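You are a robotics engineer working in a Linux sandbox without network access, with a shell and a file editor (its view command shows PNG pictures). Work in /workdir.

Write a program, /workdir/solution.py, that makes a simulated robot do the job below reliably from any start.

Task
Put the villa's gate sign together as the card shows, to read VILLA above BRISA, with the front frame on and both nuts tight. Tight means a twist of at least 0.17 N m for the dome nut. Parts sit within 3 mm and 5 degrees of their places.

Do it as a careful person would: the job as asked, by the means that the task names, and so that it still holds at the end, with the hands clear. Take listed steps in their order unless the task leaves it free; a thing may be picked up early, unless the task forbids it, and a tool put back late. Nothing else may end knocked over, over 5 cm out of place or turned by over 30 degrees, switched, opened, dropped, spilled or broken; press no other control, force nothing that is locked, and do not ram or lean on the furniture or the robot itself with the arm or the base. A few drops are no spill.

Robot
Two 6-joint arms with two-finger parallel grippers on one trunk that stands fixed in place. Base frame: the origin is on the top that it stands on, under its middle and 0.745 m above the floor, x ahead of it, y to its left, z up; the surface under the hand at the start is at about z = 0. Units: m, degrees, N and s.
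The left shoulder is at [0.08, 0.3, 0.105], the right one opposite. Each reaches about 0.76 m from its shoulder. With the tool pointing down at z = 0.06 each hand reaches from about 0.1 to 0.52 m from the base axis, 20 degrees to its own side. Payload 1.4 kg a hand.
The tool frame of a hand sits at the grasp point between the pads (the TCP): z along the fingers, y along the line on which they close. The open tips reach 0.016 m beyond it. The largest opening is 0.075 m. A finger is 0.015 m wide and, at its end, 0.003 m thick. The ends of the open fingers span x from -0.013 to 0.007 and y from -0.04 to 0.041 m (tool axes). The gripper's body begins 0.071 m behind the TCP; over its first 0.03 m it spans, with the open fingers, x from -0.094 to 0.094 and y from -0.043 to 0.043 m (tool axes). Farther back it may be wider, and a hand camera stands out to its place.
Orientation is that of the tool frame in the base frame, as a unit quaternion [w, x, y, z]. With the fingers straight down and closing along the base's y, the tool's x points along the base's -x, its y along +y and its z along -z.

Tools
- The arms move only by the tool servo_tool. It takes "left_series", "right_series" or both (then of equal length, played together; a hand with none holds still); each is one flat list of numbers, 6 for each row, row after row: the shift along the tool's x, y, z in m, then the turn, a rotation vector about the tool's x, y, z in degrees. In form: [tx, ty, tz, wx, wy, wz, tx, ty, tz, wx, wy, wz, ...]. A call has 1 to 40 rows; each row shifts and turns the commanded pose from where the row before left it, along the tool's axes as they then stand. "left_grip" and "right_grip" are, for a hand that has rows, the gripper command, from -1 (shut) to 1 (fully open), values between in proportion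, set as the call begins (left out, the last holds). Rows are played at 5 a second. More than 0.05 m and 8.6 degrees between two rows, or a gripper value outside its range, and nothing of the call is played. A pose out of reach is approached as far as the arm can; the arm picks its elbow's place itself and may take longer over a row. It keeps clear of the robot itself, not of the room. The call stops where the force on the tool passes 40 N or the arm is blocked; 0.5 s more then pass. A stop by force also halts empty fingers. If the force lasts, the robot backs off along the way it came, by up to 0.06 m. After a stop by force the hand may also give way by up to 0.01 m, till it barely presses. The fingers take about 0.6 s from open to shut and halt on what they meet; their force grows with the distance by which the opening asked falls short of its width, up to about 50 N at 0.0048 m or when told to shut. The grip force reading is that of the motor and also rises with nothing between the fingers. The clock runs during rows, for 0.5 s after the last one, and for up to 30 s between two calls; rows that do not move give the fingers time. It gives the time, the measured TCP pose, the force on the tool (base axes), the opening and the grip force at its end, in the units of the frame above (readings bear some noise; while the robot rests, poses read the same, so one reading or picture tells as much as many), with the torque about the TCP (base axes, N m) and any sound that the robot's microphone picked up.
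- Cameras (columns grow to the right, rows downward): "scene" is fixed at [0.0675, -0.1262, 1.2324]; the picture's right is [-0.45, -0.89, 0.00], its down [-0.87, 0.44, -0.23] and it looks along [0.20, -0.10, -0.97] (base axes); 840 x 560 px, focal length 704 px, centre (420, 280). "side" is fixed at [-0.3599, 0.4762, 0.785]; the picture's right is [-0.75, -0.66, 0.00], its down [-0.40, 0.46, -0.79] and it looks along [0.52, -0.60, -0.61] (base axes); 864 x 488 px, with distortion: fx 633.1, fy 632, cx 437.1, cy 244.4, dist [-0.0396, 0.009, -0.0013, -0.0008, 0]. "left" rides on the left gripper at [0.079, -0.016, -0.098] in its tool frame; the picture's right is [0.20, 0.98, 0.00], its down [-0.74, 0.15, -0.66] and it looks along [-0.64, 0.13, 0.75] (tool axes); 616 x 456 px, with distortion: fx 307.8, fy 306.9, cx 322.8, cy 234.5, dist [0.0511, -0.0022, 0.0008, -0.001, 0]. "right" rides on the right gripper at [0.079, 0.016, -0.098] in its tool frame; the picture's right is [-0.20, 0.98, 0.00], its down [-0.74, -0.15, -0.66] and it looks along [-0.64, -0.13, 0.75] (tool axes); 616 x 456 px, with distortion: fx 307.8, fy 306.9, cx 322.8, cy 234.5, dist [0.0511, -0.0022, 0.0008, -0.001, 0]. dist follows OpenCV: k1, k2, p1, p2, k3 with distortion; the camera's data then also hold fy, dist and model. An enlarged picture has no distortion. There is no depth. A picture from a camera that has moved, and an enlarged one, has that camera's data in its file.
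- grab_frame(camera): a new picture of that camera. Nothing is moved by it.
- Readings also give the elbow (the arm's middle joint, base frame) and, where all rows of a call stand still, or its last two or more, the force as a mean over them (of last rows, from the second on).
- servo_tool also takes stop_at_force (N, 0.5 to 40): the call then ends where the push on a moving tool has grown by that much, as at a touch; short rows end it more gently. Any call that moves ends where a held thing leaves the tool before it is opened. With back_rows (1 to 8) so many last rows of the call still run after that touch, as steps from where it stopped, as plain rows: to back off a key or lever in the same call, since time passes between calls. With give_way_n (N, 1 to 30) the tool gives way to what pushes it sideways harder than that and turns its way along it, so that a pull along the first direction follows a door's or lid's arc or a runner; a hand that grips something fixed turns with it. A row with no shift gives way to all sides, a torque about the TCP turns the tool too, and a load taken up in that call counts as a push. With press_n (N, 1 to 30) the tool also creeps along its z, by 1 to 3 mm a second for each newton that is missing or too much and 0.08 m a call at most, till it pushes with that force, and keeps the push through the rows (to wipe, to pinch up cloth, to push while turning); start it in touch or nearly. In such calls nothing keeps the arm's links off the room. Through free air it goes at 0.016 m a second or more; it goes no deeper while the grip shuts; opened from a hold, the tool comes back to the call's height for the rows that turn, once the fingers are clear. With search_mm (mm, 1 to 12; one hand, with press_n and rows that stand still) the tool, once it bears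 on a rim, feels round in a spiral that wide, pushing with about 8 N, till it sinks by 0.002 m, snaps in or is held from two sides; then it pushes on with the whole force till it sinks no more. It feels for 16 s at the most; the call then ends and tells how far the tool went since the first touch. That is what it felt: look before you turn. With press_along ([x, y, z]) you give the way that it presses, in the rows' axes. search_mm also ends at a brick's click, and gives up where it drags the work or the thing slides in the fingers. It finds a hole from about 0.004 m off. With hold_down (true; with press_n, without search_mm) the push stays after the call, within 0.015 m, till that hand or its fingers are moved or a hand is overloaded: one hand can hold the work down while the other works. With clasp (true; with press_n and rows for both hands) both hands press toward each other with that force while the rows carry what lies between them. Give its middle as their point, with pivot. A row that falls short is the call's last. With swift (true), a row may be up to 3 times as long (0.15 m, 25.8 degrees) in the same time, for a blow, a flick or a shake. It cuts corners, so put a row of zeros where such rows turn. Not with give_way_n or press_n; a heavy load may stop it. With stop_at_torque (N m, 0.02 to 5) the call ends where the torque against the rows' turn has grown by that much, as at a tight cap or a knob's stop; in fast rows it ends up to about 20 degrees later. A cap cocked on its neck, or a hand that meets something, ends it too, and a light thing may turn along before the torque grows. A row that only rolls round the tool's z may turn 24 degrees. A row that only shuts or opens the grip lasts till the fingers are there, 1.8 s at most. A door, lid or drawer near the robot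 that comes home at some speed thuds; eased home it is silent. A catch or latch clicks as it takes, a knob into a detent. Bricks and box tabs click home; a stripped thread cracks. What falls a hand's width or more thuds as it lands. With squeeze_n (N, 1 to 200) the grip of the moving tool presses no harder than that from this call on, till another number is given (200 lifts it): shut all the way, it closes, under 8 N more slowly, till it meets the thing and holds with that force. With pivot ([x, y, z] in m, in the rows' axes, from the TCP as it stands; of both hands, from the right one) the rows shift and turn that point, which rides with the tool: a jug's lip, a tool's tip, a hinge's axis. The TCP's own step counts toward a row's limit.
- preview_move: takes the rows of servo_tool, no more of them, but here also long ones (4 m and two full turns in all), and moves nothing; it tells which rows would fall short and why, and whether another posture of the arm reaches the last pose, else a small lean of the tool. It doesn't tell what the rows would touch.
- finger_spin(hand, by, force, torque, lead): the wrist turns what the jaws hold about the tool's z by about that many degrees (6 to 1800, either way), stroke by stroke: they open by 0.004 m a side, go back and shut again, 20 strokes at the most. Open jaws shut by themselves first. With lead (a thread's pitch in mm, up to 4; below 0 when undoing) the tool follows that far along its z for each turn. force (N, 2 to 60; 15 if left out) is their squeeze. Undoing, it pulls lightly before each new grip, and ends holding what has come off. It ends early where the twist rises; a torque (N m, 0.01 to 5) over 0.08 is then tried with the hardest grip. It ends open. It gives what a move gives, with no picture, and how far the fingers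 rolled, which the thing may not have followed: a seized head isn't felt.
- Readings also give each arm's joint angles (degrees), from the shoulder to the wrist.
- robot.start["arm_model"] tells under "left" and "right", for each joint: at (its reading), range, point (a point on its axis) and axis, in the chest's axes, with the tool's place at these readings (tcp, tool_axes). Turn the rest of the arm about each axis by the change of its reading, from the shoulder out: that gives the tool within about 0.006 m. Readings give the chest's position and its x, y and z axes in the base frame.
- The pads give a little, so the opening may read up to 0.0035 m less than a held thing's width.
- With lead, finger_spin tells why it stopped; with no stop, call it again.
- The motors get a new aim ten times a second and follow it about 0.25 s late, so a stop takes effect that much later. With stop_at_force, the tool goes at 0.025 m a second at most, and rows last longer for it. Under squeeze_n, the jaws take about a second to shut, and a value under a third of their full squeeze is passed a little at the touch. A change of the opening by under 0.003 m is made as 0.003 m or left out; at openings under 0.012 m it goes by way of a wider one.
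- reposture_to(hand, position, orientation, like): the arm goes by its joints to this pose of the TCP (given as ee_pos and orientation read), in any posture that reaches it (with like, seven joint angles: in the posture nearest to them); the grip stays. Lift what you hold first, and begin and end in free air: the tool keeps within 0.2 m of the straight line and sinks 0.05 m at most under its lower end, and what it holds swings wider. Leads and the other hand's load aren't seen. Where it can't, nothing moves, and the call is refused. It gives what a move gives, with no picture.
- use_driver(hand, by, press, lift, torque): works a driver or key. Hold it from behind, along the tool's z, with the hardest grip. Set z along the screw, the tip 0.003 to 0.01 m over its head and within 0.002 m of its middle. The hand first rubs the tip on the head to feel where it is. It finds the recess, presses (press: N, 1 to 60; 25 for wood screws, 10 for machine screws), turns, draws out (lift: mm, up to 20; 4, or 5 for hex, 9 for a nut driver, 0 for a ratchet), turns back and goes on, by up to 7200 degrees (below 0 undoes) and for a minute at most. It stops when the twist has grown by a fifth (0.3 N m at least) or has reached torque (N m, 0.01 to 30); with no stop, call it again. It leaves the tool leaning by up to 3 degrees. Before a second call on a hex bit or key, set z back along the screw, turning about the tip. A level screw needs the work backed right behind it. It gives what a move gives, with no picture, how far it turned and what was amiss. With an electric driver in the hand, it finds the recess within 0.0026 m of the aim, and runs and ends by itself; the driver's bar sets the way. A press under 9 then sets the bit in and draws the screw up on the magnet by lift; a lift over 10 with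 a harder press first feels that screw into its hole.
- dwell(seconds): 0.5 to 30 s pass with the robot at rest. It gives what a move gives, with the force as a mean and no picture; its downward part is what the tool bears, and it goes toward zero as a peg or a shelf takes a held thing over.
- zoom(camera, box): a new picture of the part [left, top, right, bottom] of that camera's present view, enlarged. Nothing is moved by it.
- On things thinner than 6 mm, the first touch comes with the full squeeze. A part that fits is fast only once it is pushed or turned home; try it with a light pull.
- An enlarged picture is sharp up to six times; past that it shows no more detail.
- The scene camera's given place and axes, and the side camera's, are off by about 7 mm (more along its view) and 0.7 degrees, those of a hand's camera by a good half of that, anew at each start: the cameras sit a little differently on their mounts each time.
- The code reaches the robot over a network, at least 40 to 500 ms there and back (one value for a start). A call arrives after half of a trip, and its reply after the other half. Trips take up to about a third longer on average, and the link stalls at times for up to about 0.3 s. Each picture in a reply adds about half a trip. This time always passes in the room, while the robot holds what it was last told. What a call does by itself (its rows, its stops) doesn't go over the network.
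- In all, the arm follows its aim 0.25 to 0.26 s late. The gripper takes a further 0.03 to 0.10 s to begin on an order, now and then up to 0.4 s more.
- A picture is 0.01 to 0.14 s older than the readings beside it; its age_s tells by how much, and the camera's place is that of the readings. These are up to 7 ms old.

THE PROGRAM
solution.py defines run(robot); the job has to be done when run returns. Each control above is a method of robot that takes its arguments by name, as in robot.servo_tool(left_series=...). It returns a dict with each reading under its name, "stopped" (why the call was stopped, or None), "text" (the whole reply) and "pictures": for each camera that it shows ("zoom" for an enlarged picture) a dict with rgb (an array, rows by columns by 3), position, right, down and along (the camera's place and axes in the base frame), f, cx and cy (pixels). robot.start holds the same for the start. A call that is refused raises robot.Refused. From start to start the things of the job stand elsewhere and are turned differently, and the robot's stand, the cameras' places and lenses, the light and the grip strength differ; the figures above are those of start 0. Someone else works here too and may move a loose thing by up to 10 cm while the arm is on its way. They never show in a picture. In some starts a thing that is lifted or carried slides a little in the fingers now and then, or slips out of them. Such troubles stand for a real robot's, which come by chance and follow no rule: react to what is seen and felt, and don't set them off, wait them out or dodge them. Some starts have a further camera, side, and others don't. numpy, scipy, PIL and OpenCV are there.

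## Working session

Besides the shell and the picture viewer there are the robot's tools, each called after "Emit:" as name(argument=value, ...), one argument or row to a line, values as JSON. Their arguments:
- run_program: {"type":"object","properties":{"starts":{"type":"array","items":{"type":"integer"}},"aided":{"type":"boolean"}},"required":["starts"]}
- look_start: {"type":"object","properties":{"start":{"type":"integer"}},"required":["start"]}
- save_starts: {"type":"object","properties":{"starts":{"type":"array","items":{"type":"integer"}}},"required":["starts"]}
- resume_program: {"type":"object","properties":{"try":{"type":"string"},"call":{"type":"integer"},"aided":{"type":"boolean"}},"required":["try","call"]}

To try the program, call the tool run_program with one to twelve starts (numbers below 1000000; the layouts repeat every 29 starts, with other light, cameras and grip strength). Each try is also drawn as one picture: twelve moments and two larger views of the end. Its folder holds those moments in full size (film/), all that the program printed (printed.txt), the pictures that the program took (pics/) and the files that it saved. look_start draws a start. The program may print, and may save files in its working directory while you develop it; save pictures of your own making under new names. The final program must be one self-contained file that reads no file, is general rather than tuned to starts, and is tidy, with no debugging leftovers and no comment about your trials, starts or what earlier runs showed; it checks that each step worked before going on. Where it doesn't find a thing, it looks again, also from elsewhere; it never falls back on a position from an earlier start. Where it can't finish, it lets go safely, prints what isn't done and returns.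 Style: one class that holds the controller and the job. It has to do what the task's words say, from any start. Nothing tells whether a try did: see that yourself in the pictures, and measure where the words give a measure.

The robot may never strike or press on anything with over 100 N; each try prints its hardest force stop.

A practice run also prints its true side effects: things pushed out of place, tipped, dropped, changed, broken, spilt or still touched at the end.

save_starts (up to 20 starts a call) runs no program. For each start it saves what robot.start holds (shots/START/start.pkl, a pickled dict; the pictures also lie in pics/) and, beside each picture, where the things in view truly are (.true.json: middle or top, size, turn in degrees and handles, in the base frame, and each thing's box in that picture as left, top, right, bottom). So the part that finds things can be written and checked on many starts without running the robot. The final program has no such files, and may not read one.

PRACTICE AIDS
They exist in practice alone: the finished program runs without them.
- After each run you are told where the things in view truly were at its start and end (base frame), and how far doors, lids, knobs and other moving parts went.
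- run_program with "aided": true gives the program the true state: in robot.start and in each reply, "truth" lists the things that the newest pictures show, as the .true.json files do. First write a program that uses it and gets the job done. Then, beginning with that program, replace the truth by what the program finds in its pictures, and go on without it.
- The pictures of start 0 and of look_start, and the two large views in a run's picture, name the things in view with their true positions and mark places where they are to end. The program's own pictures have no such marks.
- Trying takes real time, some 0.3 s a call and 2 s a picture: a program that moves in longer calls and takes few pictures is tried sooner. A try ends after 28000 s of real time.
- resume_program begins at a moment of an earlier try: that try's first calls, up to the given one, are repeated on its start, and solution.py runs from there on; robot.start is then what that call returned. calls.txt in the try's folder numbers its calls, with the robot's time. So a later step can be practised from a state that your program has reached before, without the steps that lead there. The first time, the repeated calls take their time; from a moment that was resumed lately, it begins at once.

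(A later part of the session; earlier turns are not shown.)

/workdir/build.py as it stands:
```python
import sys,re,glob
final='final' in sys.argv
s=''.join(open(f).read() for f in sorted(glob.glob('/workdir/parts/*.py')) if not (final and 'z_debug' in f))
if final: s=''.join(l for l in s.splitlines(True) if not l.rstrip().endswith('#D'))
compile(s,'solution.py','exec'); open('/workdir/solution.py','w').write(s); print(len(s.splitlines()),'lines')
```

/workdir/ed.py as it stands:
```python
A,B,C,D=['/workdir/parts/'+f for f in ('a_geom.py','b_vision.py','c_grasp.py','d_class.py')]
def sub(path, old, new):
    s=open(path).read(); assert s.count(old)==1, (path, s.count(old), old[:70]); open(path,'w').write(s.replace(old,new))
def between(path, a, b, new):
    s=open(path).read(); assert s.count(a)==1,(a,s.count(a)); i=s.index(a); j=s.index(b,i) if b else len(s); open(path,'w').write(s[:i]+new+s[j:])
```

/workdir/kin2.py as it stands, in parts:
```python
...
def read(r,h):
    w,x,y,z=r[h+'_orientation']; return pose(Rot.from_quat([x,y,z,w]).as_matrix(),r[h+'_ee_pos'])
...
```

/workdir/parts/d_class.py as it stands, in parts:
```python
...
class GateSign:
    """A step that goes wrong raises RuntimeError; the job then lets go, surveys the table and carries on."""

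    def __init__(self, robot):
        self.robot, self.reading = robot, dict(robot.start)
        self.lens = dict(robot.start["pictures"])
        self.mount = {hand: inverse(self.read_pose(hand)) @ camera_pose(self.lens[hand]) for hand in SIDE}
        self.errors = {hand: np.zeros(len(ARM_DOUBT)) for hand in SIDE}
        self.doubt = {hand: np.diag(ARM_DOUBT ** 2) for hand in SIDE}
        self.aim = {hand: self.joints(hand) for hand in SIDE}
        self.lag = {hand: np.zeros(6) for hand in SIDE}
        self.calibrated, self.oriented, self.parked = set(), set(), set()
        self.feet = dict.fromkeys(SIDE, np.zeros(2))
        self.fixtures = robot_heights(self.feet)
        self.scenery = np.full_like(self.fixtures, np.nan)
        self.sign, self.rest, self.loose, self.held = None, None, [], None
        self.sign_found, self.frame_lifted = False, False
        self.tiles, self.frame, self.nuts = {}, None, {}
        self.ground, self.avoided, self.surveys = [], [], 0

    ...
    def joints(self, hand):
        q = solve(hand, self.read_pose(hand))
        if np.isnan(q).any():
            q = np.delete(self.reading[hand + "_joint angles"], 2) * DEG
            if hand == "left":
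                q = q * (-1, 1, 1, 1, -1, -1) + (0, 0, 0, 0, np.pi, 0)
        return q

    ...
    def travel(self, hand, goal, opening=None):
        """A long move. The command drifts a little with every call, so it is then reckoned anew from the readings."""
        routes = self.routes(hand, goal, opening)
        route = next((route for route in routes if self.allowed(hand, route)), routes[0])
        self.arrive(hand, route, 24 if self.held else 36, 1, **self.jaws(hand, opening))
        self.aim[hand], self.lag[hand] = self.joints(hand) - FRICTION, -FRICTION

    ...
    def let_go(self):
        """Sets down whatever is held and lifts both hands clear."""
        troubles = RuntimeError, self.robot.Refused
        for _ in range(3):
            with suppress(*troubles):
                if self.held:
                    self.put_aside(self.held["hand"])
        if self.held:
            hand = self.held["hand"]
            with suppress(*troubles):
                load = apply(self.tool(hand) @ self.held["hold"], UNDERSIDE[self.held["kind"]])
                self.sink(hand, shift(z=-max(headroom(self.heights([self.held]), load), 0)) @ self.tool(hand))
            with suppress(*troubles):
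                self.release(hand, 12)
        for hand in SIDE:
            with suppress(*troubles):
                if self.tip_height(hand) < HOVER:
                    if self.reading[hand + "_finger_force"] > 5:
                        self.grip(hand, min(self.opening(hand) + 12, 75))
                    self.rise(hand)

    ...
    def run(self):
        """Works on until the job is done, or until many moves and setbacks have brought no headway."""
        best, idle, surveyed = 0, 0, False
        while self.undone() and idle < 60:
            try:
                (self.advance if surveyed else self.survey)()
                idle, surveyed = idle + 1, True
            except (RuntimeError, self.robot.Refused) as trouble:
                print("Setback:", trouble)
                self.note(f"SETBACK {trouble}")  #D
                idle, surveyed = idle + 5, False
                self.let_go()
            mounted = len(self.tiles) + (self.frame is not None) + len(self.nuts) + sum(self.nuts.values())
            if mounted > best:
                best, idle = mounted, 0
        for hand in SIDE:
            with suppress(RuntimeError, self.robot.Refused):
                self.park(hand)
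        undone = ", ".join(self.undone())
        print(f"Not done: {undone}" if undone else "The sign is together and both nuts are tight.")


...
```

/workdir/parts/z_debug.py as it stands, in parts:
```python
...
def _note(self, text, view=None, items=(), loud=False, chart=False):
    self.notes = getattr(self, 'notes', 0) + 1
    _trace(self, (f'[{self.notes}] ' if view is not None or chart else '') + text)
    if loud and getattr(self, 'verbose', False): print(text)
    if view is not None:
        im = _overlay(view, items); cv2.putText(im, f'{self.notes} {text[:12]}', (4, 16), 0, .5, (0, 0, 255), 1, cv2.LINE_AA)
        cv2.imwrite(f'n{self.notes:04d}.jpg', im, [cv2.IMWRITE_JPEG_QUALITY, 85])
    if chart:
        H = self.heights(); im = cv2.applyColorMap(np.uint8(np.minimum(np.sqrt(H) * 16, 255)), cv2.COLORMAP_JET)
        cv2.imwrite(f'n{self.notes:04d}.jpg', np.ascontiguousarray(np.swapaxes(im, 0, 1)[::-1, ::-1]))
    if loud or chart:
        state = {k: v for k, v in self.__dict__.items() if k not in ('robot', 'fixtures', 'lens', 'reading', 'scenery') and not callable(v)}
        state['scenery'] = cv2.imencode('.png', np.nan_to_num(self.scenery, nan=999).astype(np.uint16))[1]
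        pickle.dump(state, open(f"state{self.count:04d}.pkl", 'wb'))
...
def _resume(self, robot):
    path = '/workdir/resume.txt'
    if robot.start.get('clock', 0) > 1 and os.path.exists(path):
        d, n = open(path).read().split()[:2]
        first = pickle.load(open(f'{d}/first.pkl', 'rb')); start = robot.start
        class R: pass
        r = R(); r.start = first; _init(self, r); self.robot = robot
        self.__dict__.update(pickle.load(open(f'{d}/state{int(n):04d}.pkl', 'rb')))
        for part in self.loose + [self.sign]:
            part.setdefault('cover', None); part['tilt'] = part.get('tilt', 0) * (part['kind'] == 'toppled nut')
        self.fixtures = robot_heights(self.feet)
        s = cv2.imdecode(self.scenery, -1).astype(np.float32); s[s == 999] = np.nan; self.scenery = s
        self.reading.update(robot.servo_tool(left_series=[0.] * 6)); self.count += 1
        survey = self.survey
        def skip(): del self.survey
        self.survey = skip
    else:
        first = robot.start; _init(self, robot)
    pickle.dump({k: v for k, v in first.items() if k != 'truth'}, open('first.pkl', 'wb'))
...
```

```bash
cd /workdir; cat > /tmp/e.py <<'E'
from ed import *
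sub(D,'''        """A long move. The command drifts a little with every call, so it is then reckoned anew from the readings."""
''','''        """A long move. The command drifts with every call, so before and after it is reckoned from the readings."""
        self.aim[hand] = self.joints(hand)
''')
sub(D,'''        self.robot, self.reading = robot, dict(robot.start)
''','''        self.robot, self.reading = robot, dict(robot.start)
        self.troubles = RuntimeError, ValueError, IndexError, robot.Refused
''')
sub(D,'''"""A step that goes wrong raises RuntimeError; the job then lets go, surveys the table and carries on."""''',
'''"""A step that goes wrong, is refused or has no solution raises; the job then lets go, surveys and carries on."""''')
sub(D,'''        troubles = RuntimeError, self.robot.Refused
''','')
s=open(D).read()
s=s.replace('suppress(*troubles)','suppress(*self.troubles)').replace('suppress(RuntimeError, self.robot.Refused)','suppress(*self.troubles)').replace('except (RuntimeError, self.robot.Refused) as trouble','except self.troubles as trouble')
open(D,'w').write(s)
sub(D,'''                self.note(f"SETBACK {trouble}")  #D
''','''                self.note(f"SETBACK {trouble}")  #D
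                self.trace(__import__("traceback").format_exc()) if not isinstance(trouble, RuntimeError) else 0  #D
''')
Z='/workdir/parts/z_debug.py'
sub(Z,"('robot', 'fixtures',","('robot', 'troubles', 'fixtures',")
sub(Z,"r = R(); r.start = first;","r = R(); r.start = first; r.Refused = robot.Refused;")
E
export PYTHONPATH=.:$PYTHONPATH; python3 /tmp/e.py; rm -f resume.txt; python3 build.py; grep -n "troubles\|Refused" parts/d_class.py; awk 'length($0)>120 && $0 !~ /#D$/' parts/[a-d]*.py; python3 -c "
print([29*k+r for k,r in zip(range(400,408),(3,4,5,6,7,14,21,28))])"
```

```text
1836 lines
23:        self.troubles = RuntimeError, ValueError, IndexError, robot.Refused
1054:            with suppress(*self.troubles):
1059:            with suppress(*self.troubles):
1062:            with suppress(*self.troubles):
1065:            with suppress(*self.troubles):
1083:            except self.troubles as trouble:
1093:            with suppress(*self.troubles):
[11603, 11633, 11663, 11693, 11723, 11759, 11795, 11831]
```

Emit:
run_program(
  starts=[11603,11633,11663,11693,11723,11759,11795,11831],
)

```text
start 11603: the program ran to its end; ended at 1354 s after 788 calls; force stops 0; side effects: none; picture: runs/048_start11603/film.png
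truly, at the start (base frame, m): letter tile middle [0.083, -0.485, 0.005], turned -17.0 degrees; letter tile middle [0.481, -0.325, 0.005], turned -143.0 degrees; letter tile middle [0.502, -0.174, 0.005], turned -131.0 degrees; letter tile middle [0.286, -0.054, 0.005], turned 39.0 degrees; letter tile middle [0.206, -0.66, 0.005], turned 19.0 degrees; letter tile middle [0.422, 0.099, 0.005], turned 88.0 degrees; letter tile middle [0.567, -0.355, 0.005], turned -145.0 degrees; letter tile middle [0.321, -0.557, 0.005], turned -102.0 degrees; letter tile middle [0.215, 0.049, 0.005], turned 80.0 degrees; letter tile middle [0.093, -0.114, 0.005], turned 85.0 degrees; front frame middle [0.485, -0.56, 0.017], turned -82.0 degrees; dome nut middle [0.392, -0.094, 0.009], turned 104.0 degrees; dome nut middle [0.3, 0.019, 0.009], turned -61.0 degrees; clay flower pot middle [0.435, 0.25, 0.043], turned -90.0 degrees; sign back middle [0.334, -0.25, 0.013], turned -90.0 degrees; frame rest middle [0.485, -0.56, 0.007], turned -82.0 degrees
truly, at the end (base frame, m): letter tile middle [0.353, -0.189, 0.008], turned -90.0 degrees; letter tile middle [0.285, -0.248, 0.008], turned -90.0 degrees; letter tile middle [0.353, -0.25, 0.008], turned -90.0 degrees; letter tile middle [0.353, -0.28, 0.008], turned -90.0 degrees; letter tile middle [0.353, -0.31, 0.008], turned -90.0 degrees; letter tile middle [0.286, -0.188, 0.008], turned -90.0 degrees; letter tile middle [0.285, -0.218, 0.008], turned -90.0 degrees; letter tile middle [0.353, -0.22, 0.008], turned -90.0 degrees; letter tile middle [0.286, -0.278, 0.008], turned -90.0 degrees; letter tile middle [0.285, -0.31, 0.008], turned -90.0 degrees; front frame middle [0.319, -0.249, 0.015], turned 90.0 degrees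; dome nut middle [0.319, -0.349, 0.027], turned -136.0 degrees; dome nut middle [0.319, -0.149, 0.027], turned 69.0 degrees
Setback: the tile is not where it was
Setback: the nut does not go onto its stud
The sign is together and both nuts are tight.

start 11633: the program ran to its end; ended at 1680 s after 751 calls; force stops 0; side effects: none; picture: runs/048_start11633/film.png
truly, at the start (base frame, m): letter tile middle [0.269, -0.4, 0.005], turned -177.0 degrees; letter tile middle [0.118, 0.193, 0.005], turned -27.0 degrees; letter tile middle [0.507, 0.012, 0.005], turned 43.0 degrees; letter tile middle [0.506, 0.141, 0.005], turned -84.0 degrees; letter tile middle [0.385, -0.174, 0.005], turned 18.0 degrees; letter tile middle [0.192, 0.071, 0.005], turned -58.0 degrees; letter tile middle [0.153, -0.107, 0.005], turned -145.0 degrees; letter tile middle [0.169, -0.304, 0.005], turned -129.0 degrees; letter tile middle [0.233, 0.357, 0.005], turned -64.0 degrees; letter tile middle [0.344, 0.394, 0.005], turned 133.0 degrees; front frame middle [0.54, -0.253, 0.017], turned -83.0 degrees; dome nut middle [0.321, 0.251, 0.009], turned -107.0 degrees; dome nut middle [0.484, 0.253, 0.009], turned -52.0 degrees; frame rest middle [0.54, -0.253, 0.007], turned -83.0 degrees; clay flower pot middle [0.405, -0.47, 0.038], turned -90.0 degrees; clay flower pot middle [0.435, 0.55, 0.043], turned -90.0 degrees
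truly, at the end (base frame, m): letter tile middle [0.354, 0.109, 0.008], turned -91.0 degrees; letter tile middle [0.286, 0.05, 0.008], turned -90.0 degrees; letter tile middle [0.353, 0.049, 0.008], turned -90.0 degrees; letter tile middle [0.353, 0.019, 0.008], turned -90.0 degrees; letter tile middle [0.286, -0.011, 0.008], turned -90.0 degrees; letter tile middle [0.287, 0.111, 0.008], turned -90.0 degrees; letter tile middle [0.286, 0.08, 0.008], turned -91.0 degrees; letter tile middle [0.354, 0.079, 0.008], turned -90.0 degrees; letter tile middle [0.286, 0.02, 0.008], turned -90.0 degrees; letter tile middle [0.353, -0.011, 0.008], turned -90.0 degrees; front frame middle [0.319, 0.05, 0.015], turned 89.0 degrees; dome nut middle [0.32, 0.15, 0.027], turned -132.0 degrees; dome nut middle [0.319, -0.05, 0.027], turned 85.0 degrees
Setback: the tile is not where it was
Setback: the tile does not go down into its row
The sign is together and both nuts are tight.

start 11663: the program ran to its end; ended at 1446 s after 790 calls; force stops 0; side effects: none; picture: runs/048_start11663/film.png
truly, at the start (base frame, m): letter tile middle [0.279, -0.27, 0.005], turned -21.0 degrees; letter tile middle [0.336, 0.254, 0.005], turned 39.0 degrees; letter tile middle [0.191, -0.119, 0.005], turned -79.0 degrees; letter tile middle [0.171, -0.022, 0.005], turned -65.0 degrees; letter tile middle [0.533, -0.054, 0.005], turned -157.0 degrees; letter tile middle [0.192, 0.443, 0.005], turned 46.0 degrees; letter tile middle [0.049, -0.13, 0.005], turned -22.0 degrees; letter tile middle [0.22, -0.362, 0.005], turned 22.0 degrees; letter tile middle [0.527, 0.399, 0.005], turned 101.0 degrees; letter tile middle [0.531, 0.15, 0.005], turned 25.0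 degrees; front frame middle [0.462, -0.269, 0.017], turned -80.0 degrees; dome nut middle [0.469, 0.118, 0.009], turned 0.0 degrees; dome nut middle [0.436, 0.3, 0.009], turned -45.0 degrees; frame rest middle [0.462, -0.269, 0.007], turned -80.0 degrees; clay flower pot middle [0.405, -0.47, 0.038], turned -90.0 degrees; clay flower pot middle [0.435, 0.55, 0.043], turned -90.0 degrees
truly, at the end (base frame, m): letter tile middle [0.353, 0.11, 0.008], turned -90.0 degrees; letter tile middle [0.353, 0.079, 0.008], turned -90.0 degrees; letter tile middle [0.353, 0.049, 0.008], turned -90.0 degrees; letter tile middle [0.353, 0.019, 0.008], turned -90.0 degrees; letter tile middle [0.286, -0.01, 0.008], turned -90.0 degrees; letter tile middle [0.286, 0.111, 0.008], turned -90.0 degrees; letter tile middle [0.287, 0.081, 0.008], turned -90.0 degrees; letter tile middle [0.287, 0.051, 0.008], turned -90.0 degrees; letter tile middle [0.286, 0.021, 0.008], turned -90.0 degrees; letter tile middle [0.354, -0.011, 0.008], turned -90.0 degrees; front frame middle [0.32, 0.05, 0.015], turned 90.0 degrees; dome nut middle [0.32, -0.05, 0.027], turned -160.0 degrees; dome nut middle [0.32, 0.15, 0.027], turned -84.0 degrees
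Setback: the tile is not where it was
Setback: the right arm was stopped: stopped in row 7 (right hand): the held thing left the tool; the commanded pose is now the measured one
The sign is together and both nuts are tight.

start 11693: the program ran to its end; ended at 1125 s after 573 calls; force stops 0; side effects: none; picture: runs/048_start11693/film.png
truly, at the start (base frame, m): letter tile middle [0.398, -0.475, 0.005], turned 137.0 degrees; letter tile middle [0.258, -0.064, 0.005], turned 5.0 degrees; letter tile middle [0.273, -0.586, 0.005], turned 64.0 degrees; letter tile middle [0.34, 0.14, 0.005], turned -54.0 degrees; letter tile middle [0.39, -0.089, 0.005], turned -118.0 degrees; letter tile middle [0.453, 0.04, 0.005], turned -28.0 degrees; letter tile middle [0.189, -0.147, 0.005], turned 27.0 degrees; letter tile middle [0.188, -0.53, 0.005], turned -53.0 degrees; letter tile middle [0.145, 0.069, 0.005], turned -42.0 degrees; letter tile middle [0.059, -0.093, 0.005], turned 106.0 degrees; front frame middle [0.539, -0.552, 0.017], turned -90.0 degrees; dome nut middle [0.393, 0.028, 0.009], turned -85.0 degrees; dome nut middle [0.458, -0.08, 0.009], turned -84.0 degrees; clay flower pot middle [0.435, 0.25, 0.043], turned -90.0 degrees; sign back middle [0.334, -0.25, 0.013], turned -90.0 degrees; sign card middle [0.682, -0.192, 0.133], turned -91.0 degrees
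truly, at the end (base frame, m): letter tile middle [0.355, -0.189, 0.008], turned -91.0 degrees; letter tile middle [0.286, -0.25, 0.008], turned -91.0 degrees; letter tile middle [0.354, -0.249, 0.008], turned -91.0 degrees; letter tile middle [0.354, -0.279, 0.008], turned -91.0 degrees; letter tile middle [0.286, -0.31, 0.008], turned -91.0 degrees; letter tile middle [0.287, -0.189, 0.008], turned -90.0 degrees; letter tile middle [0.287, -0.22, 0.008], turned -91.0 degrees; letter tile middle [0.354, -0.219, 0.008], turned -91.0 degrees; letter tile middle [0.286, -0.28, 0.008], turned -91.0 degrees; letter tile middle [0.353, -0.311, 0.008], turned -91.0 degrees; front frame middle [0.321, -0.25, 0.015], turned 89.0 degrees; dome nut middle [0.321, -0.15, 0.027], turned -129.0 degrees; dome nut middle [0.319, -0.35, 0.027], turned -151.0 degrees
Setback: the tile is not where it was
The sign is together and both nuts are tight.

start 11723: the program ran to its end; ended at 1483 s after 657 calls; force stops 0; side effects: none; picture: runs/048_start11723/film.png
truly, at the start (base frame, m): letter tile middle [0.154, -0.104, 0.005], turned -131.0 degrees; letter tile middle [0.284, 0.124, 0.005], turned -10.0 degrees; letter tile middle [0.317, -0.289, 0.005], turned -10.0 degrees; letter tile middle [0.367, 0.315, 0.005], turned 128.0 degrees; letter tile middle [0.324, -0.385, 0.005], turned -62.0 degrees; letter tile middle [0.183, 0.058, 0.005], turned -127.0 degrees; letter tile middle [0.193, -0.493, 0.005], turned 55.0 degrees; letter tile middle [0.175, -0.251, 0.005], turned 25.0 degrees; letter tile middle [0.46, 0.278, 0.005], turned -29.0 degrees; letter tile middle [0.246, 0.209, 0.005], turned -144.0 degrees; front frame middle [0.519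, -0.265, 0.017], turned -88.0 degrees; dome nut middle [0.454, 0.044, 0.009], turned 21.0 degrees; dome nut middle [0.4, 0.189, 0.009], turned -95.0 degrees; frame rest middle [0.519, -0.265, 0.007], turned -88.0 degrees; clay flower pot middle [0.435, 0.45, 0.043], turned -90.0 degrees; sign back middle [0.334, -0.05, 0.013], turned -90.0 degrees
truly, at the end (base frame, m): letter tile middle [0.353, 0.012, 0.008], turned -90.0 degrees; letter tile middle [0.285, -0.05, 0.008], turned -90.0 degrees; letter tile middle [0.353, -0.048, 0.008], turned -90.0 degrees; letter tile middle [0.353, -0.078, 0.008], turned -90.0 degrees; letter tile middle [0.353, -0.11, 0.008], turned -90.0 degrees; letter tile middle [0.285, 0.011, 0.008], turned -90.0 degrees; letter tile middle [0.286, -0.019, 0.008], turned -90.0 degrees; letter tile middle [0.353, -0.018, 0.008], turned -90.0 degrees; letter tile middle [0.286, -0.08, 0.008], turned -90.0 degrees; letter tile middle [0.286, -0.11, 0.008], turned -90.0 degrees; front frame middle [0.319, -0.05, 0.015], turned 90.0 degrees; dome nut middle [0.32, -0.15, 0.027], turned -46.0 degrees; dome nut middle [0.319, 0.05, 0.027], turned 60.0 degrees
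The sign is together and both nuts are tight.

start 11759: the program ran to its end; ended at 205 s after 201 calls; force stops 0; side effects: none; picture: runs/048_start11759/film.png
truly, at the start (base frame, m): letter tile middle [0.38, -0.15, 0.005], turned 92.0 degrees; letter tile middle [0.271, 0.38, 0.005], turned -95.0 degrees; letter tile middle [0.444, -0.047, 0.005], turned 69.0 degrees; letter tile middle [0.365, -0.048, 0.005], turned -91.0 degrees; letter tile middle [0.079, -0.018, 0.005], turned 176.0 degrees; letter tile middle [0.005, 0.106, 0.005], turned -157.0 degrees; letter tile middle [0.462, -0.122, 0.005], turned -66.0 degrees; letter tile middle [0.153, -0.347, 0.005], turned -145.0 degrees; letter tile middle [0.432, 0.093, 0.005], turned 40.0 degrees; letter tile middle [0.274, 0.293, 0.005], turned 159.0 degrees; front frame middle [0.384, -0.299, 0.017], turned -83.0 degrees; dome nut middle [0.396, 0.024, 0.009], turned -61.0 degrees; dome nut middle [0.342, 0.196, 0.009], turned 116.0 degrees; frame rest middle [0.384, -0.299, 0.007], turned -83.0 degrees; clay flower pot middle [0.335, 0.5, 0.043], turned -90.0 degrees; clay flower pot middle [0.305, -0.52, 0.038], turned -90.0 degrees
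truly, at the end (base frame, m): letter tile middle [0.254, 0.061, 0.009], turned -90.0 degrees; letter tile middle [0.271, 0.38, 0.005], turned -95.0 degrees; letter tile middle [0.444, -0.047, 0.005], turned 69.0 degrees; letter tile middle [0.365, -0.048, 0.005], turned -91.0 degrees; letter tile middle [0.079, -0.018, 0.005], turned 176.0 degrees; letter tile middle [0.042, 0.086, 0.005], turned -140.0 degrees; letter tile middle [0.462, -0.122, 0.005], turned -66.0 degrees; letter tile middle [0.153, -0.347, 0.005], turned -145.0 degrees; letter tile middle [0.432, 0.093, 0.005], turned 40.0 degrees; letter tile middle [0.274, 0.293, 0.005], turned 159.0 degrees; front frame middle [0.384, -0.299, 0.017], turned -83.0 degrees; dome nut middle [0.396, 0.024, 0.009], turned -61.0 degrees; dome nut middle [0.342, 0.196, 0.009], turned 116.0 degrees; sign back middle [0.235, 0.0, 0.013], turned -90.0 degrees
Setback: the right arm was stopped: right hand out of reach, approached as far as the arm can
Setback: the right arm was stopped: right hand out of reach, approached as far as the arm can
Setback: the right arm was stopped: right hand out of reach, approached as far as the arm can
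Setback: the right arm was stopped: right hand out of reach, approached as far as the arm can
Setback: the right arm was stopped: right hand out of reach, approached as far as the arm can
Setback: the right arm was stopped: right hand out of reach, approached as far as the arm can
Setback: the right arm was stopped: right hand out of reach, approached as far as the arm can
Setback: the right arm was stopped: right hand out of reach, approached as far as the arm can
Setback: the right arm was stopped: right hand out of reach, approached as far as the arm can
Setback: the right arm was stopped: right hand out of reach, approached as far as the arm can
Setback: the right arm was stopped: right hand out of reach, approached as far as the arm can
Setback: the right arm was stopped: right hand out of reach, approached as far as the arm can
Not done: 9 tiles, the frame, 2 nuts

start 11795: the program ran to its end; ended at 1787 s after 1043 calls; force stops 0; side effects: none; picture: runs/048_start11795/film.png
truly, at the start (base frame, m): letter tile middle [0.321, -0.043, 0.005], turned 17.0 degrees; letter tile middle [0.26, 0.497, 0.005], turned -89.0 degrees; letter tile middle [0.23, -0.202, 0.005], turned -32.0 degrees; letter tile middle [0.126, 0.223, 0.005], turned -173.0 degrees; letter tile middle [0.51, 0.032, 0.005], turned 176.0 degrees; letter tile middle [0.445, 0.4, 0.005], turned 97.0 degrees; letter tile middle [0.175, 0.016, 0.005], turned 51.0 degrees; letter tile middle [0.41, -0.149, 0.005], turned -2.0 degrees; letter tile middle [0.388, 0.49, 0.005], turned -32.0 degrees; letter tile middle [0.105, 0.489, 0.005], turned 6.0 degrees; front frame middle [0.54, -0.148, 0.017], turned -81.0 degrees; dome nut middle [0.47, 0.254, 0.009],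 turned 89.0 degrees; dome nut middle [0.326, 0.331, 0.009], turned -124.0 degrees; clay flower pot middle [0.405, -0.37, 0.038], turned -90.0 degrees; sign back middle [0.334, 0.15, 0.013], turned -90.0 degrees; sign card middle [0.609, 0.31, 0.133], turned -93.0 degrees
truly, at the end (base frame, m): letter tile middle [0.354, 0.211, 0.009], turned -90.0 degrees; letter tile middle [0.353, 0.181, 0.009], turned -90.0 degrees; letter tile middle [0.354, 0.151, 0.009], turned -90.0 degrees; letter tile middle [0.353, 0.121, 0.009], turned -90.0 degrees; letter tile middle [0.353, 0.089, 0.009], turned -90.0 degrees; letter tile middle [0.286, 0.21, 0.009], turned -90.0 degrees; letter tile middle [0.286, 0.179, 0.009], turned -90.0 degrees; letter tile middle [0.286, 0.149, 0.009], turned -90.0 degrees; letter tile middle [0.286, 0.119, 0.009], turned -90.0 degrees; letter tile middle [0.286, 0.089, 0.009], turned -90.0 degrees; front frame middle [0.32, 0.15, 0.016], turned -90.0 degrees; dome nut middle [0.47, 0.254, 0.009], turned 89.0 degrees; dome nut middle [0.326, 0.331, 0.009], turned -124.0 degrees
Setback: the frame does not lie flat on the sign
Setback: no part is within reach
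Setback: not found: frame
Setback: not found: frame
Setback: not found: frame
Setback: not found: frame
Setback: not found: frame
Setback: not found: frame
Not done: the frame, 2 nuts

start 11831: the program ran to its end; ended at 1451 s after 741 calls; force stops 0; side effects: none; picture: runs/048_start11831/film.png
truly, at the start (base frame, m): letter tile middle [0.286, -0.223, 0.005], turned -18.0 degrees; letter tile middle [0.497, 0.175, 0.005], turned -139.0 degrees; letter tile middle [0.539, 0.018, 0.005], turned -159.0 degrees; letter tile middle [0.471, 0.503, 0.005], turned 111.0 degrees; letter tile middle [0.163, 0.055, 0.005], turned -125.0 degrees; letter tile middle [0.118, 0.468, 0.005], turned -160.0 degrees; letter tile middle [0.137, -0.244, 0.005], turned -17.0 degrees; letter tile middle [0.175, -0.142, 0.005], turned -157.0 degrees; letter tile middle [0.186, 0.323, 0.005], turned -109.0 degrees; letter tile middle [0.307, 0.299, 0.005], turned -22.0 degrees; front frame middle [0.468, -0.227, 0.017], turned -105.0 degrees; dome nut middle [0.398, 0.33, 0.009], turned 108.0 degrees; dome nut middle [0.47, 0.254, 0.009], turned -77.0 degrees; clay flower pot middle [0.405, -0.42, 0.038], turned -90.0 degrees; frame rest middle [0.468, -0.227, 0.007], turned -105.0 degrees; sign back middle [0.334, 0.1, 0.013], turned -90.0 degrees
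truly, at the end (base frame, m): letter tile middle [0.353, 0.16, 0.008], turned -90.0 degrees; letter tile middle [0.353, 0.129, 0.008], turned -90.0 degrees; letter tile middle [0.353, 0.099, 0.008], turned -90.0 degrees; letter tile middle [0.353, 0.069, 0.008], turned -90.0 degrees; letter tile middle [0.286, 0.039, 0.008], turned -90.0 degrees; letter tile middle [0.285, 0.161, 0.008], turned -90.0 degrees; letter tile middle [0.286, 0.13, 0.008], turned -90.0 degrees; letter tile middle [0.286, 0.1, 0.008], turned -90.0 degrees; letter tile middle [0.285, 0.069, 0.008], turned -90.0 degrees; letter tile middle [0.352, 0.039, 0.008], turned -90.0 degrees; front frame middle [0.319, 0.101, 0.015], turned -90.0 degrees; dome nut middle [0.319, 0.2, 0.027], turned 59.0 degrees; dome nut middle [0.319, 0.0, 0.027], turned 54.0 degrees
Setback: the left arm was stopped: stopped in row 8 (left hand): the held thing left the tool; the commanded pose is now the measured one
Setback: the left arm was stopped: stopped in row 8 (left hand): the held thing left the tool; the commanded pose is now the measured one
Setback: the tile does not go down into its row
The sign is together and both nuts are tight.
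```

```bash
cd /workdir
awk '/== /{n++} n>=2' runs/048_start11759/trace.txt | head -60 | cut -c1-260
```

```text
54 98s == tile V at [ 384. -144.    0.   92.] right cost 2.6 grasp 58 0.0 to (0, 0)
54 98s routes right [ 18.  17.  99.  65.  91. 107.] worst 0
55 98s routes right [ 18.  17.  99.  65.  91. 107.] worst 0
57 107s lag [ 0.02  0.75  0.49 -0.35 -0.46  0.07] was [-0.25  0.25  0.25 -0.25 -0.25 -0.25]
58 107s [28] sight tile moved [-0.33 -0.46 -1.36 -0.15  0.06  0.02] 0.92 90
59 111s lag [-0.42  0.21 -0.24  0.05 -0.21 -0.47] was [-0.25  0.25  0.25 -0.25 -0.25 -0.25]
60 111s [29] sight tile moved [ 0.27  0.34 -0.2   0.02  0.1  -0.08] 0.97 95
60 111s hover 15: miss 1.51 [ 0.31 -1.49  2.09  0.21  0.07 -0.03]
61 113s lag [-0.05  0.2  -0.11 -0.03  0.2  -0.04] was [-0.33  0.23  0.   -0.1  -0.23 -0.36]
62 113s [30] sight tile moved [-0.18  0.04 -0.07  0.03 -0.09  0.01] 0.93 91
62 113s hover 15: miss 0.35 [-0.24 -0.25  0.27  0.16  0.3  -0.02]
63 116s sunk to [ 0.35 -0.37 -0.61  0.01  0.14 -0.18]
64 117s gripped 56.9 force 52.5
66 120s [32] hold tile changed [0.29 0.13 0.61 0.   0.31 0.02] 0.92 72
66 120s slot (0, 0) low -61.20 high 61.20
66 120s routes right [ 64.  43.  58.  80.  91. -26.] worst 0
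68 128s lag [-0.31  0.45  0.53 -0.27 -0.69 -0.49] was [-0.19  0.22 -0.05 -0.06 -0.02 -0.2 ]
69 128s [34] hold tile changed [ 0.17 -0.08  0.19  0.13 -0.74 -0.06] 0.94 73
69 128s [35] sight sign moved [ 0.49 -0.43  1.3   0.17  0.07  0.06] 0.96 64
70 130s lag [-0.2   0.22  0.26 -0.36 -0.5  -0.01] was [-0.25  0.25  0.25 -0.25 -0.25 -0.25]
71 130s [36] hold tile changed [ 0.03 -0.06  0.18 -0.3   0.26  0.1 ] 0.97 76
71 130s [37] sight sign moved [-0.29  0.22 -0.19 -0.05 -0.01  0.07] 0.98 79
71 130s hover 24: miss 1.57 [ 1.33 -0.84 -0.45 -0.09 -0.05 -0.21]
72 133s lag [-0.31  0.01  0.99 -0.88 -0.49 -0.16] was [-0.22  0.24  0.26 -0.3  -0.37 -0.13]
73 133s [38] hold tile changed [-0.   -0.02  0.05 -0.17  0.18  0.05] 0.94 73
73 133s [39] sight sign moved [ 0.11  0.03  0.15 -0.09 -0.03  0.02] 0.95 78
73 133s hover 12: miss 0.79 [-0.79  0.04 -1.56 -0.01 -0.09 -0.08]
74 135s sunk to [-0.97  0.18  0.47 -0.09 -0.17 -0.08]
78 141s [40] sight sign moved [-0.45 -1.73  0.56 -0.15 -0.09  0.08] 0.94 95
78 141s [41] tile (0, 0) off [-0.37  0.36 -0.07  0.38 -0.2  -0.18] 0.92 66
78 141s == tile B at [   8.  113.    0. -157.] right cost 4.5 grasp 58 1.8 to (1, 0)
78 141s routes right [ 99.  29.  79.  68. 106.  76.] worst 15784
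79 141s routes right [ 99.  29.  79.  68. 106.  76.] worst 15956
81 147s lag [-0.3   0.53  1.22 -0.77 -0.54 -0.28] was [-0.27  0.12  0.62 -0.59 -0.43 -0.15]
82 147s [43] sight tile moved [-0.4  -0.2   1.44 -0.66 -0.1  -0.13] 0.97 95
83 149s lag [-0.41  0.46 -0.57  0.2  -0.23 -0.35] was [-0.25  0.25  0.25 -0.25 -0.25 -0.25]
84 149s [44] sight tile moved [-0.18 -0.09  0.24 -0.1   0.03  0.13] 0.84 82
84 149s hover 15: miss 2.46 [ 2.38 -1.7   1.79  0.23  0.09  0.01]
85 152s lag [-0.23  0.34 -0.27  0.21 -0.19 -0.47] was [-0.33  0.36 -0.16 -0.02 -0.24 -0.3 ]
86 152s [45] sight tile moved [-0.18 -0.32  0.51 -0.03 -0.01  0.05] 0.86 84
86 152s hover 15: miss 0.48 [-0.15  0.04  1.19 -0.03  0.01  0.33]
87 154s sunk to [-0.26 -0.95  0.19  0.31  0.08  0.29]
88 156s gripped 56.9 force 52.0
90 159s [47] hold tile changed [ 1.36  0.19 -0.06  0.05  0.03  0.28] 0.86 66
90 159s slot (1, 0) low -61.20 high 61.20
90 159s routes right [ 69.  17.  95.  52.  85. -19.] worst 11864
91 159s ODD {'right hand would fall short': 'row 6, 7, 8, 9, 10, 11, 12, 13, 14, 15, 16, 17, 18, 19, 21, 22, 23 (row 6: the arm would m'} None
92 159s ODD {'right hand would fall short': 'row 6, 7, 8, 9, 10, 11, 12, 13, 14, 15, 16, 17, 18, 19, 20, 21 (row 6: the arm would meet '} None
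93 159s ODD {'right hand would fall short': 'row 6, 7, 8, 9, 10, 11, 12, 13, 14, 15, 16, 17, 18, 19, 20, 21, 22, 23 (row 6: the arm wou'} None
94 159s ODD {'right hand would fall short': 'row 6, 7, 8, 9, 10, 11, 12, 13, 14, 15, 16, 17, 18, 19, 20, 21, 23 (row 6: the arm would m'} None
95 159s ODD {'right hand would fall short': 'row 7, 8, 9, 10, 11, 12, 13, 14, 15, 16, 17, 18, 19, 20, 21, 23, 25 (row 7: the arm would '} None
96 159s ODD {'right hand would fall short': 'row 8, 9, 10, 11, 12, 13, 14, 15, 16, 17, 18, 19, 20, 21, 22, 23 (row 8: the arm would mee'} None
97 162s ODD {'right hand out of reach, approached as far as the arm can': "row 4 (row 4: the arm would meet the robot's body; short by 0.004 m and 2.0 degrees)"} None
97 162s SETBACK the right arm was stopped: right hand out of reach, approached as far as the arm can
98 163s routes right [ 32. -13. 128.  58. 105.  62.] worst 12856
99 163s ODD {'right hand would fall short': 'row 2, 3, 4, 5, 6, 7, 8, 9, 10, 11, 12, 13, 14, 15, 16, 17, 18, 19, 20, 21, 22, 23, 24, 25'} None
100 163s ODD {'right hand would fall short': 'row 2, 3, 4, 5, 6, 7, 8, 9, 10, 11, 12, 13, 14, 15, 16, 17, 18, 19, 20, 21, 22, 23, 24, 25'} None
101 163s ODD {'right hand would fall short': 'row 2, 3, 4, 5, 6, 7, 8, 9, 10, 11, 12, 13, 14, 15, 16, 17, 18, 19, 20, 21, 22, 23, 24, 25'} None
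102 163s ODD {'right hand would fall short': 'row 2, 3, 4, 5, 6, 7, 8, 9, 10, 11, 12, 13, 14, 15, 16, 17, 18, 19, 20, 21, 22, 23, 24, 25'} None
103 163s ODD {'right hand would fall short': 'row 2, 3, 4, 5, 6, 7, 8, 9, 10, 11, 12, 13, 14, 15, 16, 17, 18, 19, 20, 21, 22, 23, 24, 25'} None
```

```bash
cd /workdir; awk '/== frame/{n++} n>=1' runs/048_start11795/trace.txt | grep -v "routes\|lag " | head -90 | cut -c1-200
```

```text
324 594s == frame None at [ 525. -140.   14.  -82.] right cost 15.3 grasp 10.7 6.8 to [309. 155. -90.]
332 617s [211] sight frame moved [4.38 2.83 2.41 0.92 0.34 0.68] 0.76 163
334 620s [212] sight frame moved [-0.04 -0.08  0.07  0.04 -0.11  0.01] 0.76 159
334 620s hover 15: miss 1.51 [-0.44  1.5  -1.72 -0.37 -0.11  0.15]
336 622s [213] sight frame moved [ 0.19 -0.18  0.21 -0.06 -0.01 -0.08] 0.76 158
336 622s hover 15: miss 0.55 [-0.17 -0.55 -0.87  0.28  0.08 -0.21]
337 625s sunk to [-0.51  0.64 -1.03  0.03  0.15 -0.17]
338 627s gripped 10.5 force 52.1
340 630s [215] hold frame changed [-0.63 -0.38 -4.11 -3.03  0.11  0.28] 0.90 158
343 637s [216] hold frame changed [-0.15  0.06 -0.56 -0.32  0.02  0.06] 0.90 158
343 637s [217] sight sign moved [-2.84  0.12  2.75  0.36  0.23 -0.42] 0.95 203
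345 640s [218] hold frame changed [-0.56  0.81 -0.88  0.13  0.18  0.2 ] 0.84 150
345 640s [219] sight sign moved [-0.16 -0.45 -0.17 -0.15  0.07 -0.02] 0.89 219
345 640s hover 30: miss 1.52 [ 0.88 -0.64  3.74  0.08  0.31  0.13]
347 642s [220] hold frame changed [-0.1   0.12 -0.19  0.05 -0.01  0.02] 0.82 147
347 642s [221] sight sign moved [-0.19  0.1  -0.17  0.14  0.07 -0.02] 0.84 158
347 642s hover 17: miss 0.73 [-1.06  0.2  -1.28  0.16 -0.2  -0.32]
349 645s [222] hold frame changed [ 0.07 -0.06  0.04 -0.08  0.01 -0.03] 0.83 149
349 645s [223] sight sign moved [ 0.22 -0.2   0.    0.02 -0.08  0.07] 0.85 164
349 645s hover 17: miss 0.58 [-0.69 -0.5  -1.02 -0.01 -0.12  0.23]
350 648s sunk to [-0.23 -0.65  0.33  0.06 -0.03  0.14]
351 648s [224] hold frame changed [ 0.01 -0.08  0.21 -0.13  0.06  0.01] 0.70 125
351 648s [225] sight sign moved [-0.34  0.11 -0.06  0.07  0.09  0.01] 0.89 156
351 648s frame at [ 0.18  0.5   0.07 -0.18  0.01 -0.15]
354 653s [227] sight sign moved [-0.67 -1.64 -0.43 -0.4  -0.    0.24] 0.86 268
354 653s [228] frame off [ 4.18 -1.79  2.55 -0.73  0.6   0.19] 0.56
354 653s SETBACK the frame does not lie flat on the sign
358 666s spots sign [(0.6, 310, 155), (0.51, 55, -295), (0.45, -20, 435), (0.44, 35, 5)]
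359 666s [230] seen sign None [308.83 155.35  -0.95  -0.09   0.54 -90.37] share 0.89 408 letter 1.00 1.00
359 666s spots frame []
360 666s [231] seen frame on sign None [307.52 155.24  13.27   6.01  -1.86 -89.83] share 0.31 97 letter 1.00 1.00
360 666s spots nut [(0.73, 316, 336), (0.64, 456, 258), (0.33, 606, 562), (0.32, 48, -300)]
361 666s upright 0.69 47 toppled 0.58 53 tilt 146 hole 0.03
361 666s [232] seen nut None [316.08 335.89   0.    -0.     0.    -0.  ] share 0.69 47 letter 1.00 1.00
362 666s upright 0.81 55 toppled 0.68 63 tilt 135 hole -0.05
362 666s [233] seen nut None [458.58 258.41   0.02  -0.     0.    -0.  ] share 0.81 55 letter 1.00 1.00
367 680s spots frame [(0.26, 156, 696)]
368 680s [234] seen frame None [ 156.21  697.6    -3.79    0.14    0.04 -105.2 ] share 0.11 33 letter 1.00 1.00
369 680s [235] seen frame on sign None [307.3  155.42  14.26   5.75  -1.81 -89.94] share 0.31 96 letter 1.00 1.00
374 691s spots frame [(0.26, 88, 292)]
375 691s [236] seen frame None [ 91.89 284.84   4.95   0.1    0.09 -99.87] share 0.08 25 letter 1.00 1.00
376 691s [237] seen frame on sign None [307.92 155.08  11.78   6.28  -2.32 -89.91] share 0.32 99 letter 1.00 1.00
381 708s spots frame [(0.36, 16, -160), (0.35, 28, 8), (0.33, 48, 164)]
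382 708s [238] seen frame None [  15.53 -160.41    1.3     2.05    1.16  -91.96] share 0.13 3 letter 1.00 1.00
383 708s [239] seen frame None [ 26.34   6.24  -2.22   1.99  -0.56 -92.16] share 0.21 17 letter 1.00 1.00
384 708s [240] seen frame None [ 47.08 163.57   1.26   0.23  -0.58 -96.16] share 0.05 6 letter 1.00 1.00
387 714s spots frame []
390 719s spots frame [(0.26, -8, 316)]
391 719s [241] seen frame None [  -1.6   321.1    -2.02    0.04   -3.96 -177.8 ] share 0.19 40 letter 1.00 1.00
394 725s spots frame [(0.29, 588, 308), (0.26, 8, 336)]
395 725s [242] seen frame None [581.85 312.74   1.42  -2.14   3.01 -92.77] share 0.19 59 letter 1.00 1.00
396 725s [243] seen frame None [  8.31 330.36  -5.07   0.43   0.26 -52.39] share 0.09 15 letter 1.00 1.00
399 731s spots frame [(0.3, 32, 452)]
400 731s [244] seen frame None [ 29.09 455.45   9.53  -2.7    1.01 -84.03] share 0.11 14 letter 1.00 1.00
403 741s spots frame [(0.26, 96, -284)]
404 741s [245] seen frame None [  91.52 -286.16   -0.18    0.31    0.76  -64.47] share 0.08 13 letter 1.00 1.00
407 746s spots frame []
410 751s spots frame []
413 756s spots frame []
416 761s spots frame []
421 773s spots frame [(0.3, 68, 280), (0.3, 40, -172), (0.26, 80, -292)]
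422 773s [246] seen frame None [ 72.68 275.72   1.69  -0.02  -0.71 -98.56] share 0.40 31 letter 1.00 1.00
422 773s [247] survey: missing {}
422 773s == frame None at [ 73. 281.   0. -99.] left cost 27.7 grasp 10.7 5.4 to [309. 155. -90.]
425 780s ODD {'left hand would fall short': 'row 26, 27, 28, 29, 30, 31, 32, 33, 34, 35, 36, 37, 38, 39 (row 26: the arm would meet the'} None
426 780s ODD {'left hand would fall short': 'row 26, 27, 28, 29, 30, 31, 32, 33, 34, 35, 36, 37, 38, 39 (row 26: the arm would meet the'} None
426 780s penalty inf
426 780s == frame None at [ 73. 281.   0. -99.] left cost 28.3 grasp 10.7 5.0 to [309. 155. -90.]
427 780s ODD {'left hand would fall short': 'row 25, 26, 27, 28, 29, 30, 31, 32, 33, 34, 35, 36, 37, 38, 39 (row 25: the arm would meet'} None
428 780s ODD {'left hand would fall short': 'row 25, 26, 27, 28, 29, 30, 31, 32, 33, 34, 35, 36, 37, 38, 39 (row 25: the arm would meet'} None
428 780s penalty inf
428 780s == frame None at [ 73. 281.   0. -99.] left cost 28.9 grasp 10.7 6.8 to [309. 155. -90.]
429 780s ODD {'left hand would fall short': 'row 26, 27, 28, 29, 30, 31, 32, 33, 34, 35, 36, 37, 38, 39 (row 26: the arm would meet the'} None
430 780s ODD {'left hand would fall short': 'row 26, 27, 28, 29, 30, 31, 32, 33, 34, 35, 36, 37, 38, 39 (row 26: the arm would meet the'} None
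430 780s penalty inf
430 780s == frame None at [ 73. 281.   0. -99.] left cost 30.4 grasp 10.7 5.4 to [309. 155.  90.]
431 780s ODD {'left hand would fall short': "row 26, 27, 28, 29, 36, 37 (row 26: the arm would meet the robot's body; short by 0.035 m "} None
432 780s ODD {'left hand would fall short': "row 26, 27, 28, 29, 36, 37 (row 26: the arm would meet the robot's body; short by 0.035 m "} None
432 780s penalty inf
432 780s == frame None at [ 73. 281.   0. -99.] left cost 30.4 grasp 10.7 5.0 to [309. 155.  90.]
433 780s ODD {'left hand would fall short': "row 25, 26, 28, 29, 33, 36, 37 (row 25: the arm would meet the robot's body; short by 0.01"} None
434 780s ODD {'left hand would fall short': "row 25, 26, 28, 32, 36, 37 (row 25: the arm would meet the robot's body; short by 0.013 m "} None
434 780s penalty inf
434 780s == frame None at [ 73. 281.   0. -99.] left cost 30.2 grasp 10.7 9.0 to [225. 475. -60.]
435 780s ODD {'left hand would fall short': 'row 26, 27, 28, 29, 30, 31, 32, 33, 34, 35, 36, 37, 38, 39 (row 26: the arm would meet the'} None
436 780s ODD {'left hand would fall short': 'row 26, 27, 28, 29, 30, 31, 32, 33, 34, 35, 36, 37, 38, 39 (row 26: the arm would meet the'} None
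436 780s penalty inf
436 780s == frame None at [ 73. 281.   0. -99.] left cost 31.5 grasp 10.7 5.4 to [309. 155.  90.]
437 780s ODD {'left hand would fall short': "row 25, 26, 28, 32, 36 (row 25: the arm would meet the robot's body; short by 0.028 m and "} None
438 780s ODD {'left hand would fall short': "row 25, 26, 28, 32, 36 (row 25: the arm would meet the robot's body; short by 0.028 m and "} None
```

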